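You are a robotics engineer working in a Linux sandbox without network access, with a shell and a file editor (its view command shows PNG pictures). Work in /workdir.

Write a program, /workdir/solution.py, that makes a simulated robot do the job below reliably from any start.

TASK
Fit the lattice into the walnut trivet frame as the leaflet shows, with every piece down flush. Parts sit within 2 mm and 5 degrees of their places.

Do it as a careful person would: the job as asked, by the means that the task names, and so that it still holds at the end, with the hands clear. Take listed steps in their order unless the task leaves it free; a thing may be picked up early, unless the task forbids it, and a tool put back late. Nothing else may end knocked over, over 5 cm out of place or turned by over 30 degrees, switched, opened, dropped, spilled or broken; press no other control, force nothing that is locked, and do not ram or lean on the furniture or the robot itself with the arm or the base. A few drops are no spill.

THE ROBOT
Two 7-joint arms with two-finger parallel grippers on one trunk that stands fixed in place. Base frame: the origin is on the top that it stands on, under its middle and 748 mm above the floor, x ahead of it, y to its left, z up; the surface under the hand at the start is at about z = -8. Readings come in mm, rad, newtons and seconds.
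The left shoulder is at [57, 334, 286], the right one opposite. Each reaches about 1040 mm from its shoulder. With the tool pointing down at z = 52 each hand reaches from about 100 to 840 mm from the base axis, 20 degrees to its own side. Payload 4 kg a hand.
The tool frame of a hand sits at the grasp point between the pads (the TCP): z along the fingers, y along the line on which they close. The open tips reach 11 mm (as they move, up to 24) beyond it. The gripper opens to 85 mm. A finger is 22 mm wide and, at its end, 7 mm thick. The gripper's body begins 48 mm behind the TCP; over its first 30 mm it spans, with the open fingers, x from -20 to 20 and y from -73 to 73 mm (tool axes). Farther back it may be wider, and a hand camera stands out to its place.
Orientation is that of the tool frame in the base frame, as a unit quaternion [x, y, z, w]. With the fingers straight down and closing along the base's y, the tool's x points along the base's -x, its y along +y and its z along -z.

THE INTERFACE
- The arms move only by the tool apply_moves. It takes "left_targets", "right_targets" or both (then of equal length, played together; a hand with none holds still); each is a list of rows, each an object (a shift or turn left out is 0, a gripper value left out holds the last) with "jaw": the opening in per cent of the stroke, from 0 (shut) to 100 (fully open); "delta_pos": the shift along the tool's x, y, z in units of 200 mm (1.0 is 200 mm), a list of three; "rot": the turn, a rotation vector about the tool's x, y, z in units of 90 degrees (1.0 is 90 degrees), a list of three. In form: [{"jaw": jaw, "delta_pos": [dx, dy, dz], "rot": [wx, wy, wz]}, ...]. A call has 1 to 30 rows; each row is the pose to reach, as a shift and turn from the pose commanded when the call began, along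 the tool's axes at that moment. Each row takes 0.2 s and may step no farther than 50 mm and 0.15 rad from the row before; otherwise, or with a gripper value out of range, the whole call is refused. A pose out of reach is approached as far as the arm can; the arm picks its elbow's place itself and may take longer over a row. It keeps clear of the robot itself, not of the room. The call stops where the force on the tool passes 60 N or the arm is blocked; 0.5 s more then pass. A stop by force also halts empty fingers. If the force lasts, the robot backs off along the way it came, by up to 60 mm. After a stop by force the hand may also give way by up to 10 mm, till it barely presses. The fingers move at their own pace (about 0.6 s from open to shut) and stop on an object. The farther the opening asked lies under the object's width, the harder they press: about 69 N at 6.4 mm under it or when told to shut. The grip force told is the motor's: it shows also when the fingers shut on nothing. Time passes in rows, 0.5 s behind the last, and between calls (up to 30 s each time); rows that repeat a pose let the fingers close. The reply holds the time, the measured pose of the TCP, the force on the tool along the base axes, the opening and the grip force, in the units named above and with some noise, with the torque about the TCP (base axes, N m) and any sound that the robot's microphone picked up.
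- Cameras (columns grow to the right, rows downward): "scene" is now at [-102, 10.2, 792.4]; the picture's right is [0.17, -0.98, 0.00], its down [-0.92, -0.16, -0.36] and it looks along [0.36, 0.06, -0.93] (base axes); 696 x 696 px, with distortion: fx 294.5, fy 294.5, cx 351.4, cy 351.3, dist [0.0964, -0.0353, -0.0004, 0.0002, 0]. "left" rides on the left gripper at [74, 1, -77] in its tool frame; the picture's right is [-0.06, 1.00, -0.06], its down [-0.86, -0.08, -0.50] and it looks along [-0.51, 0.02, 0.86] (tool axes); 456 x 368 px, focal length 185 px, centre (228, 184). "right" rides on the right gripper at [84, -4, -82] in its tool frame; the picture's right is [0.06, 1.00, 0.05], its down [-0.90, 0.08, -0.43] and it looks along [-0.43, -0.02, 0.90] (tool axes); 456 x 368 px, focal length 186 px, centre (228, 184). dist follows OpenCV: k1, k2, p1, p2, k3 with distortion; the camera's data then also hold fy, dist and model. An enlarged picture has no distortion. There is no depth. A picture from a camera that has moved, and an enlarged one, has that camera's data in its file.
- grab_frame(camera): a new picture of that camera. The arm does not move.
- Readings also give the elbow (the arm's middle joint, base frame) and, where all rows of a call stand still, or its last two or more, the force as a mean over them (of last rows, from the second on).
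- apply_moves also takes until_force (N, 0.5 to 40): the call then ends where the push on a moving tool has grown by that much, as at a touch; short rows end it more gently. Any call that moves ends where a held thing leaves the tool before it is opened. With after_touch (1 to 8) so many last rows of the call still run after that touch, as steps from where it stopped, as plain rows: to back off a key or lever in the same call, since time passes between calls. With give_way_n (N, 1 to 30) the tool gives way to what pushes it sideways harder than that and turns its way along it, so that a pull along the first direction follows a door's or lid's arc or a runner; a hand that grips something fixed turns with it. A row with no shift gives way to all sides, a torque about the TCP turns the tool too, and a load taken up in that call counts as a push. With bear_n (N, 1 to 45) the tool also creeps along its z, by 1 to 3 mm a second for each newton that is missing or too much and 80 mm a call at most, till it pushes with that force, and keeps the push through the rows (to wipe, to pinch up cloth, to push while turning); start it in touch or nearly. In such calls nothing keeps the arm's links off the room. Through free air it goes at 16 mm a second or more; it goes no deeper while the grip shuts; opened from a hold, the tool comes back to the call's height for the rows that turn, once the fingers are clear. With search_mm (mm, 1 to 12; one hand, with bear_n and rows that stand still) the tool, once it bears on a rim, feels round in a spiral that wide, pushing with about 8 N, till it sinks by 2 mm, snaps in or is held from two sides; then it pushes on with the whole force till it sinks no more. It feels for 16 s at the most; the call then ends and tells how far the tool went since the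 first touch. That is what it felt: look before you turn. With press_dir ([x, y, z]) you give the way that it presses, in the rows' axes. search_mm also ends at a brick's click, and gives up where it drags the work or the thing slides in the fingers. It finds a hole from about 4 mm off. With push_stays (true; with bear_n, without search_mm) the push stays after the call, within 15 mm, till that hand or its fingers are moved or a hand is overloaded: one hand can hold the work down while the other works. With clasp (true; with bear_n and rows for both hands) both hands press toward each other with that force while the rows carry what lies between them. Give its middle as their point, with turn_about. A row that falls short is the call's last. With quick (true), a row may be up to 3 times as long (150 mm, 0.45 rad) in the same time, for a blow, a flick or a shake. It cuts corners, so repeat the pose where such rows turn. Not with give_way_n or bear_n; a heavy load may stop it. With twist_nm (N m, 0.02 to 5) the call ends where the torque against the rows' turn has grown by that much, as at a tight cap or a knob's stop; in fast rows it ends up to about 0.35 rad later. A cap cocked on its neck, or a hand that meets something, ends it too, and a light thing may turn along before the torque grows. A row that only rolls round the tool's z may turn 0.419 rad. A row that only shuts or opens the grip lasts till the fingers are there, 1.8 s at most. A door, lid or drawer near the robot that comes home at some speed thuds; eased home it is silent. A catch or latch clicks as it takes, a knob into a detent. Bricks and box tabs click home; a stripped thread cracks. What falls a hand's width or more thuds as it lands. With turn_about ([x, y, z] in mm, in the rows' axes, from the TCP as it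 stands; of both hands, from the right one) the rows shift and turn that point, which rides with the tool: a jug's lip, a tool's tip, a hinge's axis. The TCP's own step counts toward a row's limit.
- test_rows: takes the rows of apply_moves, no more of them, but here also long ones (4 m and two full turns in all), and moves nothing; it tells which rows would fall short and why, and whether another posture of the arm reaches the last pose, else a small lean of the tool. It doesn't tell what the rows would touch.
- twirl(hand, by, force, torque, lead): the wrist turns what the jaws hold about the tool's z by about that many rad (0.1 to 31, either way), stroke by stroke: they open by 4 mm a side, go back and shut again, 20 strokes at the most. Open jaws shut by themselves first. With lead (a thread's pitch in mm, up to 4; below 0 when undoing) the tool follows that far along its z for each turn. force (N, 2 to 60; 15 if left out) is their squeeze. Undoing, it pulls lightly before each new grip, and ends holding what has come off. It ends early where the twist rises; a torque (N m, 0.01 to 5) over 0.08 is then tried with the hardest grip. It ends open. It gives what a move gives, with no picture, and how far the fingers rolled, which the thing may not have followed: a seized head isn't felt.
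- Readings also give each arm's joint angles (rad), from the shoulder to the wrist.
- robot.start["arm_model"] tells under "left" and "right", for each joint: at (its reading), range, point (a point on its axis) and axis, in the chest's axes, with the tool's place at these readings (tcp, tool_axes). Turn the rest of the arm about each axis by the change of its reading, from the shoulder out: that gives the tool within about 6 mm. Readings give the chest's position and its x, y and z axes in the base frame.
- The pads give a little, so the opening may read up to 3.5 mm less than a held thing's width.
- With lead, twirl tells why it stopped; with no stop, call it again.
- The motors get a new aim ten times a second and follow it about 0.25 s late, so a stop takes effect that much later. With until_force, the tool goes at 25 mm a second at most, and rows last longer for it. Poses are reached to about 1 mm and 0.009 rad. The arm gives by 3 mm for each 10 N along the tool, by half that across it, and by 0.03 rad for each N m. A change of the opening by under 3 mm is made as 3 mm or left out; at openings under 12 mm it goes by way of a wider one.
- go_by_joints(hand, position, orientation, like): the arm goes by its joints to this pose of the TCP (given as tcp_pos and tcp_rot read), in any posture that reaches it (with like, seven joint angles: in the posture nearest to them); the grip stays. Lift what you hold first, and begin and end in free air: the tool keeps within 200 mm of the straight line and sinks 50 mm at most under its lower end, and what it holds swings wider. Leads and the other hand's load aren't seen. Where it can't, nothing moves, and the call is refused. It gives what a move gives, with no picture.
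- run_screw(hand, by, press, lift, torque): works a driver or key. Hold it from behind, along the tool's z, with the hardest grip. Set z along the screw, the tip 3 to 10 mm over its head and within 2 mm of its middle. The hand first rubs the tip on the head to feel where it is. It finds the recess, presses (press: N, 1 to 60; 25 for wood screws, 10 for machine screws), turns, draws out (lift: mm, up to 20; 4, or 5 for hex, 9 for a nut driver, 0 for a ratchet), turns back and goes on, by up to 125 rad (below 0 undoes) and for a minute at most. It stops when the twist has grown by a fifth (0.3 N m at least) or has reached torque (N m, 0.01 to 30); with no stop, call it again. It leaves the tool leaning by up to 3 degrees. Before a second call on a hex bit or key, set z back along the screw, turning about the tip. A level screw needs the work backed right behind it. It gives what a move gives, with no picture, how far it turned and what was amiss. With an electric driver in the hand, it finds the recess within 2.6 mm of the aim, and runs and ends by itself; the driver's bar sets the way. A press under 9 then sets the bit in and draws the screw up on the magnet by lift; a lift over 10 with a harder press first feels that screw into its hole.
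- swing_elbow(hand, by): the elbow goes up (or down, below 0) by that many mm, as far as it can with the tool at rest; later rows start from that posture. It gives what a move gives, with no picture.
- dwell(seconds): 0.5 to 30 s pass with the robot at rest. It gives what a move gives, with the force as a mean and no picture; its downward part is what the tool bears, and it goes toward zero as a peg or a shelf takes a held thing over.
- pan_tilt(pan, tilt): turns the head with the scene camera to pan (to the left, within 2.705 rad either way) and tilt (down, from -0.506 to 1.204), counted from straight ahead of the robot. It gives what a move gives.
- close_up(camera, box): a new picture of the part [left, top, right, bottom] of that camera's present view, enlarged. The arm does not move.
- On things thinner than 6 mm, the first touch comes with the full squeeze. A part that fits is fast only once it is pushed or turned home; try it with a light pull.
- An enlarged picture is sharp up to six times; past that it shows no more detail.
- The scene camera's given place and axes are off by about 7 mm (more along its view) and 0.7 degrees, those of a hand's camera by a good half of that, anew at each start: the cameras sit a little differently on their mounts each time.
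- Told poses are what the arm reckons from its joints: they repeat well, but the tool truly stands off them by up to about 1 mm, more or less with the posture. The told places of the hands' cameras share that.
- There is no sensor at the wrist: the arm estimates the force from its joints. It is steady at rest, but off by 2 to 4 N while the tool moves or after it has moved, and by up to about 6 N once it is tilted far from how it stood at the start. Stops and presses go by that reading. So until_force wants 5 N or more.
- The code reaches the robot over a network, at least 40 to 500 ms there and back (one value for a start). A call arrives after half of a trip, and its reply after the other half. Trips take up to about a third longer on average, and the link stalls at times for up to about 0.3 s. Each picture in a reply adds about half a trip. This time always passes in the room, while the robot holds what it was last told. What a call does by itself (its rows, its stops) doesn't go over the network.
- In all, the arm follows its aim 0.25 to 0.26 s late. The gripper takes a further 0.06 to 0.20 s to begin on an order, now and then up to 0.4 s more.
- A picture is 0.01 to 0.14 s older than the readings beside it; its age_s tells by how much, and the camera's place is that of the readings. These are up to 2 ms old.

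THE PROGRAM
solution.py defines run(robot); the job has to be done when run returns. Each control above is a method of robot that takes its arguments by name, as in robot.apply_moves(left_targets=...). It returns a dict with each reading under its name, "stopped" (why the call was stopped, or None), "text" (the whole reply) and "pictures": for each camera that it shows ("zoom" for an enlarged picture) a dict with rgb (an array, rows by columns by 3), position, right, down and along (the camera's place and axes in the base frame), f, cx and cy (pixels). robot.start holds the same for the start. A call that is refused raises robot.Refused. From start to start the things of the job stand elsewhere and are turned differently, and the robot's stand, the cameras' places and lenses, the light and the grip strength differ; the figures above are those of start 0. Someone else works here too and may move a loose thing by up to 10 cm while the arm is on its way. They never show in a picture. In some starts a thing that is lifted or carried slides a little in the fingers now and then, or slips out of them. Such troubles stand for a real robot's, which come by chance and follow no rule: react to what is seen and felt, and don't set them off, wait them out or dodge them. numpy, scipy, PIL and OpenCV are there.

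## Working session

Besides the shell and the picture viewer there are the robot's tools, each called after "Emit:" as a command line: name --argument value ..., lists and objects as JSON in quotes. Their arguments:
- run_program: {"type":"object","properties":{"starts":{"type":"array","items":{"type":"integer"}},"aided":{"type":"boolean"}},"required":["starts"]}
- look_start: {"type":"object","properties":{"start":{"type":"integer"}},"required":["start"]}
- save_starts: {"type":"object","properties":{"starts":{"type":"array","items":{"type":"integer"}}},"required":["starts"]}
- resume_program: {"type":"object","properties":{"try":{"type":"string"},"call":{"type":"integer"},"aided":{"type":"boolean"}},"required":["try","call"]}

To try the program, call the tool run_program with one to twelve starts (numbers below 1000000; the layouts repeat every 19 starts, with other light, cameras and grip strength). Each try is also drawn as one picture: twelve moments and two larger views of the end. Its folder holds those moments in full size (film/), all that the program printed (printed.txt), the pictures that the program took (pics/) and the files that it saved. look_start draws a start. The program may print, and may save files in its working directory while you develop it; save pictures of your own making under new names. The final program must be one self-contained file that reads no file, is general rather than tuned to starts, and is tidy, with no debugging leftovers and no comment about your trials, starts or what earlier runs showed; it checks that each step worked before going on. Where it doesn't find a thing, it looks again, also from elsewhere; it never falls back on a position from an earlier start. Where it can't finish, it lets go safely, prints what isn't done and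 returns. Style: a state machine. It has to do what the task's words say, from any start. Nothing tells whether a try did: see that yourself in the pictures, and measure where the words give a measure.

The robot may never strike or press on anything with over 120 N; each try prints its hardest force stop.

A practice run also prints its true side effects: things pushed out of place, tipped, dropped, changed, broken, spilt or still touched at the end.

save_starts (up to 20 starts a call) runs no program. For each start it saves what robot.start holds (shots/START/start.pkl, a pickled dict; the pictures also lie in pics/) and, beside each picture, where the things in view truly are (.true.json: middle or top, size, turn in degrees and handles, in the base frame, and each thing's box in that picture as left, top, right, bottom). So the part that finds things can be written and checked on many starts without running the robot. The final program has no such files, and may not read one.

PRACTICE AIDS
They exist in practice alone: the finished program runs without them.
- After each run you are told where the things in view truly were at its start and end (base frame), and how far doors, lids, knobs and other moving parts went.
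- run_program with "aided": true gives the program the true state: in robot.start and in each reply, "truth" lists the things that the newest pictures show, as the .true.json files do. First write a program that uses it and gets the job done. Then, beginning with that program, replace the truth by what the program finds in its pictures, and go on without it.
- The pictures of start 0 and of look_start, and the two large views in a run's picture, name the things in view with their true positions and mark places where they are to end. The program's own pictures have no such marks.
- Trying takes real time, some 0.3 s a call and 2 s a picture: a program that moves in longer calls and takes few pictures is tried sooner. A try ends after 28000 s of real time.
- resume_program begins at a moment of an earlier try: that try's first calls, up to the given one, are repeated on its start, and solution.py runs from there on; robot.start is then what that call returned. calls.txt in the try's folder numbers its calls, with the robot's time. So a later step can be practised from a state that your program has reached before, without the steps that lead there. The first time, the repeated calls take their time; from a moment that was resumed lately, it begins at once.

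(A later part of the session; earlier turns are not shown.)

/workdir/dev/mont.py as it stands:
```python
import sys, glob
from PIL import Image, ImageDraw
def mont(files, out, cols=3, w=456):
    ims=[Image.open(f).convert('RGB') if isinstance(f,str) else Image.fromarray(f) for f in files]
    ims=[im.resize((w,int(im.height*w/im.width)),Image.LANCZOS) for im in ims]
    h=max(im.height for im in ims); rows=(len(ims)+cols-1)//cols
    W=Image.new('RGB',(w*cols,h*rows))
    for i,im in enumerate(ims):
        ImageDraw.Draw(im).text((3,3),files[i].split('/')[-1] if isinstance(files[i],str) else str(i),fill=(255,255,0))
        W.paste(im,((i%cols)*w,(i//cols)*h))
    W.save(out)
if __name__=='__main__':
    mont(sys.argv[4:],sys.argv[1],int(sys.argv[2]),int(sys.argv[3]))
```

Emit:
run_program --starts '[0,1,2,3,4,5,6,7,8,22,23,27]' --aided true

```text
start 0: the program ran to its end; ended at 96 s after 95 calls; force stops 0; side effects: none; picture: runs/008_start0/film.png
truly, at the start (base frame, mm): long lattice strip middle [498.0, 163.0, 1.0], turned 94.0 degrees; long lattice strip middle [448.0, 364.0, 1.0], turned 110.0 degrees; long lattice strip middle [276.0, 293.0, 10.0], turned 99.0 degrees; long lattice strip middle [326.0, 301.0, 10.0], turned 99.0 degrees; cherry corner brace middle [212.0, -36.0, 1.0], turned 137.0 degrees; cherry corner brace middle [421.0, -142.0, 1.0], turned -3.0 degrees; cherry corner brace middle [231.0, -223.0, 1.0], turned -54.0 degrees; cherry corner brace middle [536.0, -317.0, 1.0], turned -175.0 degrees; red notched brace middle [237.0, -139.0, 10.0], turned -178.0 degrees; red notched brace middle [452.0, -323.0, 10.0], turned 102.0 degrees; brace holder middle [387.0, -284.0, 0.0], turned -78.0 degrees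; walnut trivet frame middle [369.0, -5.0, 16.0], turned -83.0 degrees; strip holder middle [252.0, 289.0, 0.0], turned -81.0 degrees; trivet leaflet middle [642.0, 6.0, 119.0], turned -81.0 degrees
truly, at the end (base frame, mm): long lattice strip middle [498.0, 163.0, 1.0], turned 94.0 degrees; long lattice strip middle [448.0, 364.0, 1.0], turned 110.0 degrees; long lattice strip middle [276.0, 293.0, 10.0], turned 99.0 degrees; long lattice strip middle [326.0, 301.0, 10.0], turned 99.0 degrees; cherry corner brace middle [212.0, -36.0, 1.0], turned 137.0 degrees; cherry corner brace middle [421.0, -142.0, 1.0], turned -3.0 degrees; cherry corner brace middle [231.0, -223.0, 1.0], turned -54.0 degrees; cherry corner brace middle [536.0, -317.0, 1.0], turned -175.0 degrees; red notched brace middle [237.0, -139.0, 10.0], turned -178.0 degrees; red notched brace middle [452.0, -323.0, 10.0], turned 102.0 degrees

start 1: the program ran to its end; ended at 86 s after 81 calls; force stops 0; side effects: none; picture: runs/008_start1/film.png
truly, at the start (base frame, mm): long lattice strip middle [176.0, 26.0, 6.0], turned -70.0 degrees; long lattice strip middle [505.0, 283.0, 6.0], turned 79.0 degrees; long lattice strip middle [339.0, 316.0, 15.0], turned 110.0 degrees; long lattice strip middle [390.0, 335.0, 15.0], turned 110.0 degrees; cherry corner brace middle [192.0, -357.0, 6.0], turned -144.0 degrees; cherry corner brace middle [451.0, -219.0, 11.0], turned -138.0 degrees; cherry corner brace middle [120.0, -126.0, 6.0], turned 116.0 degrees; cherry corner brace middle [500.0, -355.0, 6.0], turned -170.0 degrees; red notched brace middle [192.0, -127.0, 6.0], turned -89.0 degrees; red notched brace middle [395.0, -356.0, 15.0], turned 88.0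 degrees; trivet leaflet middle [664.0, 21.0, 136.0], turned -87.0 degrees; brace holder middle [338.0, -298.0, 4.0], turned -92.0 degrees; walnut trivet frame middle [358.0, -15.0, 21.0], turned -88.0 degrees
truly, at the end (base frame, mm): long lattice strip middle [176.0, 26.0, 6.0], turned -70.0 degrees; long lattice strip middle [505.0, 283.0, 6.0], turned 79.0 degrees; long lattice strip middle [339.0, 316.0, 15.0], turned 110.0 degrees; long lattice strip middle [390.0, 335.0, 15.0], turned 110.0 degrees; cherry corner brace middle [192.0, -357.0, 6.0], turned -144.0 degrees; cherry corner brace middle [451.0, -219.0, 11.0], turned -138.0 degrees; cherry corner brace middle [120.0, -126.0, 6.0], turned 116.0 degrees; cherry corner brace middle [500.0, -355.0, 6.0], turned -170.0 degrees; red notched brace middle [192.0, -127.0, 6.0], turned -89.0 degrees; red notched brace middle [395.0, -356.0, 15.0], turned 88.0 degrees

start 2: the program ran to its end; ended at 95 s after 94 calls; force stops 0; side effects: none; picture: runs/008_start2/film.png
truly, at the start (base frame, mm): long lattice strip middle [202.0, 387.0, 5.0], turned 33.0 degrees; long lattice strip middle [57.0, 155.0, 0.0], turned -108.0 degrees; long lattice strip middle [354.0, 324.0, 8.0], turned 81.0 degrees; long lattice strip middle [401.0, 317.0, 8.0], turned 81.0 degrees; cherry corner brace middle [126.0, 211.0, 0.0], turned -100.0 degrees; cherry corner brace middle [101.0, -195.0, 0.0], turned -119.0 degrees; cherry corner brace middle [339.0, -129.0, 5.0], turned 28.0 degrees; cherry corner brace middle [116.0, -21.0, 0.0], turned -13.0 degrees; red notched brace middle [342.0, -62.0, 0.0], turned 170.0 degrees; red notched brace middle [299.0, -242.0, 8.0], turned 91.0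 degrees; trivet leaflet middle [534.0, -25.0, 114.0], turned -103.0 degrees; walnut trivet frame middle [277.0, 92.0, 13.0], turned -93.0 degrees; brace holder middle [247.0, -194.0, -2.0], turned -89.0 degrees; strip holder middle [331.0, 328.0, -2.0], turned -99.0 degrees
truly, at the end (base frame, mm): long lattice strip middle [202.0, 387.0, 5.0], turned 33.0 degrees; long lattice strip middle [57.0, 155.0, 0.0], turned -108.0 degrees; long lattice strip middle [354.0, 324.0, 8.0], turned 81.0 degrees; long lattice strip middle [401.0, 317.0, 8.0], turned 81.0 degrees; cherry corner brace middle [126.0, 211.0, 0.0], turned -100.0 degrees; cherry corner brace middle [101.0, -195.0, 0.0], turned -119.0 degrees; cherry corner brace middle [339.0, -129.0, 5.0], turned 28.0 degrees; cherry corner brace middle [116.0, -21.0, 0.0], turned -13.0 degrees; red notched brace middle [342.0, -62.0, 0.0], turned 170.0 degrees; red notched brace middle [299.0, -242.0, 8.0], turned 91.0 degrees

start 3: the program ran to its end; ended at 85 s after 78 calls; force stops 0; side effects: none; picture: runs/008_start3/film.png
truly, at the start (base frame, mm): long lattice strip middle [471.0, 367.0, 2.0], turned 106.0 degrees; long lattice strip middle [189.0, 156.0, -4.0], turned 82.0 degrees; long lattice strip middle [344.0, 340.0, 12.0], turned 93.0 degrees; long lattice strip middle [395.0, 343.0, 12.0], turned 93.0 degrees; cherry corner brace middle [239.0, -62.0, 15.0], turned -165.0 degrees; cherry corner brace middle [492.0, -114.0, 2.0], turned -138.0 degrees; cherry corner brace middle [115.0, -170.0, 2.0], turned 86.0 degrees; cherry corner brace middle [236.0, -161.0, 2.0], turned 159.0 degrees; red notched brace middle [353.0, -128.0, 12.0], turned -165.0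 degrees; red notched brace middle [436.0, -226.0, 12.0], turned 101.0 degrees; brace holder middle [371.0, -185.0, 1.0], turned -79.0 degrees; strip holder middle [318.0, 339.0, 1.0], turned -87.0 degrees; walnut trivet frame middle [354.0, 65.0, 17.0], turned -87.0 degrees; trivet leaflet middle [644.0, 86.0, 128.0], turned -89.0 degrees
truly, at the end (base frame, mm): long lattice strip middle [471.0, 367.0, 2.0], turned 106.0 degrees; long lattice strip middle [189.0, 156.0, -4.0], turned 82.0 degrees; long lattice strip middle [344.0, 340.0, 12.0], turned 93.0 degrees; long lattice strip middle [395.0, 343.0, 12.0], turned 93.0 degrees; cherry corner brace middle [239.0, -62.0, 15.0], turned -165.0 degrees; cherry corner brace middle [492.0, -114.0, 2.0], turned -138.0 degrees; cherry corner brace middle [115.0, -170.0, 2.0], turned 86.0 degrees; cherry corner brace middle [236.0, -161.0, 2.0], turned 159.0 degrees; red notched brace middle [353.0, -128.0, 12.0], turned -165.0 degrees; red notched brace middle [436.0, -226.0, 12.0], turned 101.0 degrees

start 4: the program ran to its end; ended at 85 s after 102 calls; force stops 0; side effects: none; picture: runs/008_start4/film.png
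truly, at the start (base frame, mm): long lattice strip middle [215.0, 147.0, 3.0], turned -95.0 degrees; long lattice strip middle [333.0, 167.0, 12.0], turned 91.0 degrees; long lattice strip middle [382.0, 168.0, 12.0], turned 91.0 degrees; long lattice strip middle [430.0, 169.0, 12.0], turned 91.0 degrees; cherry corner brace middle [174.0, -363.0, 3.0], turned -100.0 degrees; cherry corner brace middle [499.0, -161.0, 15.0], turned 83.0 degrees; cherry corner brace middle [396.0, -249.0, 3.0], turned 153.0 degrees; cherry corner brace middle [270.0, -419.0, 3.0], turned 107.0 degrees; red notched brace middle [203.0, -168.0, 3.0], turned 39.0 degrees; red notched brace middle [463.0, -457.0, 12.0], turned 98.0 degrees; trivet leaflet middle [653.0, 16.0, 131.0], turned -77.0 degrees; brace holder middle [404.0, -414.0, 2.0], turned -82.0 degrees; walnut trivet frame middle [374.0, -83.0, 17.0], turned -86.0 degrees; strip holder middle [358.0, 167.0, 2.0], turned -89.0 degrees
truly, at the end (base frame, mm): long lattice strip middle [215.0, 147.0, 3.0], turned -95.0 degrees; long lattice strip middle [333.0, 167.0, 12.0], turned 91.0 degrees; long lattice strip middle [382.0, 168.0, 12.0], turned 91.0 degrees; long lattice strip middle [430.0, 169.0, 12.0], turned 91.0 degrees; cherry corner brace middle [174.0, -363.0, 3.0], turned -100.0 degrees; cherry corner brace middle [499.0, -161.0, 15.0], turned 83.0 degrees; cherry corner brace middle [396.0, -249.0, 3.0], turned 153.0 degrees; cherry corner brace middle [270.0, -419.0, 3.0], turned 107.0 degrees; red notched brace middle [203.0, -168.0, 3.0], turned 39.0 degrees; red notched brace middle [463.0, -457.0, 12.0], turned 98.0 degrees; brace holder middle [404.0, -414.0, 2.0], turned -82.0 degrees

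start 5: the program ran to its end; ended at 77 s after 81 calls; force stops 0; side effects: none; picture: runs/008_start5/film.png
truly, at the start (base frame, mm): long lattice strip middle [119.0, 148.0, 4.0], turned -20.0 degrees; long lattice strip middle [543.0, 173.0, 4.0], turned 103.0 degrees; long lattice strip middle [270.0, 274.0, 14.0], turned 99.0 degrees; long lattice strip middle [321.0, 282.0, 14.0], turned 99.0 degrees; cherry corner brace middle [248.0, -355.0, 13.0], turned -162.0 degrees; cherry corner brace middle [226.0, -57.0, 4.0], turned -70.0 degrees; cherry corner brace middle [327.0, -425.0, -2.0], turned -163.0 degrees; cherry corner brace middle [179.0, -127.0, -2.0], turned 96.0 degrees; red notched brace middle [513.0, -341.0, 4.0], turned -38.0 degrees; red notched brace middle [392.0, -350.0, 14.0], turned 90.0 degrees; walnut trivet frame middle [375.0, -24.0, 19.0], turned -90.0 degrees; brace holder middle [335.0, -296.0, 3.0], turned -90.0 degrees; strip holder middle [245.0, 270.0, 3.0], turned -81.0 degrees; trivet leaflet middle [677.0, -152.0, 125.0], turned -92.0 degrees
truly, at the end (base frame, mm): long lattice strip middle [119.0, 148.0, 4.0], turned -20.0 degrees; long lattice strip middle [543.0, 173.0, 4.0], turned 103.0 degrees; long lattice strip middle [270.0, 274.0, 14.0], turned 99.0 degrees; long lattice strip middle [321.0, 282.0, 14.0], turned 99.0 degrees; cherry corner brace middle [248.0, -355.0, 13.0], turned -162.0 degrees; cherry corner brace middle [226.0, -57.0, 4.0], turned -70.0 degrees; cherry corner brace middle [327.0, -425.0, -2.0], turned -163.0 degrees; cherry corner brace middle [179.0, -127.0, -2.0], turned 96.0 degrees; red notched brace middle [513.0, -341.0, 4.0], turned -38.0 degrees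; red notched brace middle [392.0, -350.0, 14.0], turned 90.0 degrees

start 6: the program ran to its end; ended at 110 s after 96 calls; force stops 0; side effects: none; picture: runs/008_start6/film.png
truly, at the start (base frame, mm): long lattice strip middle [245.0, 378.0, 14.0], turned 169.0 degrees; long lattice strip middle [335.0, 549.0, 15.0], turned -167.0 degrees; long lattice strip middle [481.0, 410.0, 19.0], turned 62.0 degrees; long lattice strip middle [529.0, 385.0, 19.0], turned 62.0 degrees; cherry corner brace middle [217.0, 44.0, 2.0], turned 94.0 degrees; cherry corner brace middle [364.0, -303.0, 2.0], turned -173.0 degrees; cherry corner brace middle [524.0, -142.0, 2.0], turned 147.0 degrees; cherry corner brace middle [192.0, -109.0, 9.0], turned 46.0 degrees; red notched brace middle [548.0, 127.0, 2.0], turned -113.0 degrees; red notched brace middle [425.0, -181.0, 19.0], turned 86.0 degrees; strip holder middle [458.0, 423.0, 8.0], turned -118.0 degrees; walnut trivet frame middle [382.0, 131.0, 25.0], turned -94.0 degrees; brace holder middle [369.0, -122.0, 8.0], turned -94.0 degrees; trivet leaflet middle [696.0, 148.0, 132.0], turned -93.0 degrees
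truly, at the end (base frame, mm): long lattice strip middle [245.0, 378.0, 14.0], turned 169.0 degrees; long lattice strip middle [335.0, 549.0, 15.0], turned -167.0 degrees; long lattice strip middle [481.0, 410.0, 19.0], turned 62.0 degrees; long lattice strip middle [529.0, 385.0, 19.0], turned 62.0 degrees; cherry corner brace middle [217.0, 44.0, 2.0], turned 94.0 degrees; cherry corner brace middle [364.0, -303.0, 2.0], turned -173.0 degrees; cherry corner brace middle [524.0, -142.0, 2.0], turned 147.0 degrees; cherry corner brace middle [192.0, -109.0, 9.0], turned 46.0 degrees; red notched brace middle [548.0, 127.0, 2.0], turned -113.0 degrees; red notched brace middle [425.0, -181.0, 19.0], turned 86.0 degrees

start 7: the program ran to its end; ended at 87 s after 95 calls; force stops 0; side effects: none; picture: runs/008_start7/film.png
truly, at the start (base frame, mm): long lattice strip middle [-1.0, 515.0, 3.0], turned -65.0 degrees; long lattice strip middle [399.0, 628.0, -4.0], turned 88.0 degrees; long lattice strip middle [300.0, 558.0, 12.0], turned 95.0 degrees; long lattice strip middle [352.0, 563.0, 12.0], turned 95.0 degrees; cherry corner brace middle [146.0, 43.0, 3.0], turned 128.0 degrees; cherry corner brace middle [501.0, -160.0, 3.0], turned -105.0 degrees; cherry corner brace middle [186.0, -45.0, 3.0], turned 67.0 degrees; cherry corner brace middle [63.0, -128.0, 3.0], turned 47.0 degrees; red notched brace middle [427.0, -105.0, 3.0], turned 97.0 degrees; red notched brace middle [357.0, -65.0, 12.0], turned 98.0 degrees; brace holder middle [292.0, -19.0, 1.0], turned -82.0 degrees; walnut trivet frame middle [286.0, 243.0, 18.0], turned -85.0 degrees; strip holder middle [273.0, 556.0, 1.0], turned -85.0 degrees; trivet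 leaflet middle [563.0, 304.0, 120.0], turned -90.0 degrees
truly, at the end (base frame, mm): long lattice strip middle [-1.0, 515.0, 3.0], turned -65.0 degrees; long lattice strip middle [399.0, 628.0, -4.0], turned 88.0 degrees; long lattice strip middle [300.0, 558.0, 12.0], turned 95.0 degrees; long lattice strip middle [352.0, 563.0, 12.0], turned 95.0 degrees; cherry corner brace middle [146.0, 43.0, 3.0], turned 128.0 degrees; cherry corner brace middle [501.0, -160.0, 3.0], turned -105.0 degrees; cherry corner brace middle [186.0, -45.0, 3.0], turned 67.0 degrees; cherry corner brace middle [63.0, -128.0, 3.0], turned 47.0 degrees; red notched brace middle [427.0, -105.0, 3.0], turned 97.0 degrees; red notched brace middle [357.0, -65.0, 12.0], turned 98.0 degrees; strip holder middle [273.0, 556.0, 1.0], turned -85.0 degrees

start 8: the program ran to its end; ended at 108 s after 106 calls; force stops 0; side effects: none; picture: runs/008_start8/film.png
truly, at the start (base frame, mm): long lattice strip middle [199.0, 254.0, 2.0], turned 130.0 degrees; long lattice strip middle [228.0, 164.0, 2.0], turned 176.0 degrees; long lattice strip middle [342.0, -198.0, 10.0], turned 85.0 degrees; long lattice strip middle [388.0, -202.0, 10.0], turned 85.0 degrees; cherry corner brace middle [426.0, -198.0, -4.0], turned 94.0 degrees; cherry corner brace middle [293.0, -367.0, 2.0], turned 140.0 degrees; cherry corner brace middle [497.0, -99.0, -4.0], turned 100.0 degrees; cherry corner brace middle [154.0, -230.0, 2.0], turned -93.0 degrees; red notched brace middle [496.0, -198.0, 2.0], turned 161.0 degrees; red notched brace middle [343.0, 350.0, 10.0], turned -93.0 degrees; trivet leaflet middle [676.0, -27.0, 126.0], turned -95.0 degrees; strip holder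 middle [318.0, -197.0, 0.0], turned -95.0 degrees; walnut trivet frame middle [369.0, 18.0, 15.0], turned -95.0 degrees; brace holder middle [392.0, 299.0, 0.0], turned 87.0 degrees
truly, at the end (base frame, mm): long lattice strip middle [199.0, 254.0, 2.0], turned 130.0 degrees; long lattice strip middle [228.0, 164.0, 2.0], turned 176.0 degrees; long lattice strip middle [342.0, -198.0, 10.0], turned 85.0 degrees; long lattice strip middle [388.0, -202.0, 10.0], turned 85.0 degrees; cherry corner brace middle [426.0, -198.0, -4.0], turned 94.0 degrees; cherry corner brace middle [293.0, -367.0, 2.0], turned 140.0 degrees; cherry corner brace middle [497.0, -99.0, -4.0], turned 100.0 degrees; cherry corner brace middle [154.0, -230.0, 2.0], turned -93.0 degrees; red notched brace middle [496.0, -198.0, 2.0], turned 161.0 degrees; red notched brace middle [343.0, 350.0, 10.0], turned -93.0 degrees

start 22: the program ran to its end; ended at 93 s after 92 calls; force stops 0; side effects: none; picture: runs/008_start22/film.png
truly, at the start (base frame, mm): long lattice strip middle [471.0, 367.0, 2.0], turned 106.0 degrees; long lattice strip middle [188.0, 157.0, -4.0], turned 82.0 degrees; long lattice strip middle [344.0, 340.0, 12.0], turned 93.0 degrees; long lattice strip middle [395.0, 343.0, 12.0], turned 93.0 degrees; cherry corner brace middle [239.0, -62.0, 15.0], turned -165.0 degrees; cherry corner brace middle [492.0, -114.0, 2.0], turned -138.0 degrees; cherry corner brace middle [115.0, -170.0, 2.0], turned 86.0 degrees; cherry corner brace middle [236.0, -160.0, 2.0], turned 159.0 degrees; red notched brace middle [353.0, -128.0, 12.0], turned -165.0 degrees; red notched brace middle [436.0, -226.0, 12.0], turned 101.0 degrees; brace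 holder middle [371.0, -185.0, 1.0], turned -79.0 degrees; strip holder middle [318.0, 339.0, 1.0], turned -87.0 degrees; walnut trivet frame middle [354.0, 65.0, 17.0], turned -87.0 degrees; trivet leaflet middle [644.0, 87.0, 128.0], turned -89.0 degrees
truly, at the end (base frame, mm): long lattice strip middle [471.0, 367.0, 2.0], turned 106.0 degrees; long lattice strip middle [188.0, 157.0, -4.0], turned 82.0 degrees; long lattice strip middle [344.0, 340.0, 12.0], turned 93.0 degrees; long lattice strip middle [395.0, 343.0, 12.0], turned 93.0 degrees; cherry corner brace middle [239.0, -62.0, 15.0], turned -165.0 degrees; cherry corner brace middle [492.0, -114.0, 2.0], turned -138.0 degrees; cherry corner brace middle [115.0, -170.0, 2.0], turned 86.0 degrees; cherry corner brace middle [236.0, -160.0, 2.0], turned 159.0 degrees; red notched brace middle [353.0, -128.0, 12.0], turned -165.0 degrees; red notched brace middle [436.0, -226.0, 12.0], turned 101.0 degrees

start 23: the program ran to its end; ended at 99 s after 87 calls; force stops 0; side effects: none; picture: runs/008_start23/film.png
truly, at the start (base frame, mm): long lattice strip middle [215.0, 147.0, 3.0], turned -95.0 degrees; long lattice strip middle [333.0, 167.0, 12.0], turned 91.0 degrees; long lattice strip middle [382.0, 168.0, 12.0], turned 91.0 degrees; long lattice strip middle [430.0, 169.0, 12.0], turned 91.0 degrees; cherry corner brace middle [174.0, -363.0, 3.0], turned -100.0 degrees; cherry corner brace middle [499.0, -161.0, 15.0], turned 83.0 degrees; cherry corner brace middle [396.0, -249.0, 3.0], turned 153.0 degrees; cherry corner brace middle [270.0, -419.0, 3.0], turned 107.0 degrees; red notched brace middle [203.0, -168.0, 3.0], turned 39.0 degrees; red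 notched brace middle [463.0, -457.0, 12.0], turned 98.0 degrees; trivet leaflet middle [653.0, 16.0, 131.0], turned -77.0 degrees; brace holder middle [404.0, -414.0, 2.0], turned -82.0 degrees; walnut trivet frame middle [374.0, -83.0, 17.0], turned -86.0 degrees; strip holder middle [358.0, 167.0, 2.0], turned -89.0 degrees
truly, at the end (base frame, mm): long lattice strip middle [215.0, 147.0, 3.0], turned -95.0 degrees; long lattice strip middle [333.0, 167.0, 12.0], turned 91.0 degrees; long lattice strip middle [382.0, 168.0, 12.0], turned 91.0 degrees; long lattice strip middle [430.0, 169.0, 12.0], turned 91.0 degrees; cherry corner brace middle [174.0, -363.0, 3.0], turned -100.0 degrees; cherry corner brace middle [499.0, -161.0, 15.0], turned 83.0 degrees; cherry corner brace middle [396.0, -249.0, 3.0], turned 153.0 degrees; cherry corner brace middle [270.0, -419.0, 3.0], turned 107.0 degrees; red notched brace middle [203.0, -168.0, 3.0], turned 39.0 degrees; red notched brace middle [463.0, -457.0, 12.0], turned 98.0 degrees; brace holder middle [404.0, -414.0, 2.0], turned -82.0 degrees

start 27: the program ran to its end; ended at 129 s after 88 calls; force stops 0; side effects: none; picture: runs/008_start27/film.png
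truly, at the start (base frame, mm): long lattice strip middle [199.0, 254.0, 2.0], turned 130.0 degrees; long lattice strip middle [228.0, 164.0, 2.0], turned 176.0 degrees; long lattice strip middle [342.0, -199.0, 10.0], turned 85.0 degrees; long lattice strip middle [388.0, -202.0, 10.0], turned 85.0 degrees; cherry corner brace middle [429.0, -196.0, -4.0], turned 91.0 degrees; cherry corner brace middle [293.0, -367.0, 2.0], turned 140.0 degrees; cherry corner brace middle [501.0, -98.0, -4.0], turned 107.0 degrees; cherry corner brace middle [154.0, -230.0, 2.0], turned -93.0 degrees; red notched brace middle [496.0, -198.0, 2.0], turned 161.0 degrees; red notched brace middle [343.0, 350.0, 10.0], turned -93.0 degrees; trivet leaflet middle [676.0, -27.0, 126.0], turned -95.0 degrees; walnut trivet frame middle [369.0, 18.0, 15.0], turned -95.0 degrees; strip holder middle [318.0, -197.0, 0.0], turned -95.0 degrees; brace holder middle [392.0, 299.0, 0.0], turned 87.0 degrees
truly, at the end (base frame, mm): long lattice strip middle [199.0, 254.0, 2.0], turned 130.0 degrees; long lattice strip middle [228.0, 164.0, 2.0], turned 176.0 degrees; long lattice strip middle [342.0, -199.0, 10.0], turned 85.0 degrees; long lattice strip middle [388.0, -202.0, 10.0], turned 85.0 degrees; cherry corner brace middle [429.0, -196.0, -4.0], turned 91.0 degrees; cherry corner brace middle [293.0, -367.0, 2.0], turned 140.0 degrees; cherry corner brace middle [501.0, -98.0, -4.0], turned 107.0 degrees; cherry corner brace middle [154.0, -230.0, 2.0], turned -93.0 degrees; red notched brace middle [496.0, -198.0, 2.0], turned 161.0 degrees; red notched brace middle [343.0, 350.0, 10.0], turned -93.0 degrees
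```

```bash
cd /workdir; ls runs/008*/data.pkl | wc -l; python3 dev/mont.py pics/m.png 4 400 runs/008*/v_frame_right0.png
```

```text
12
```

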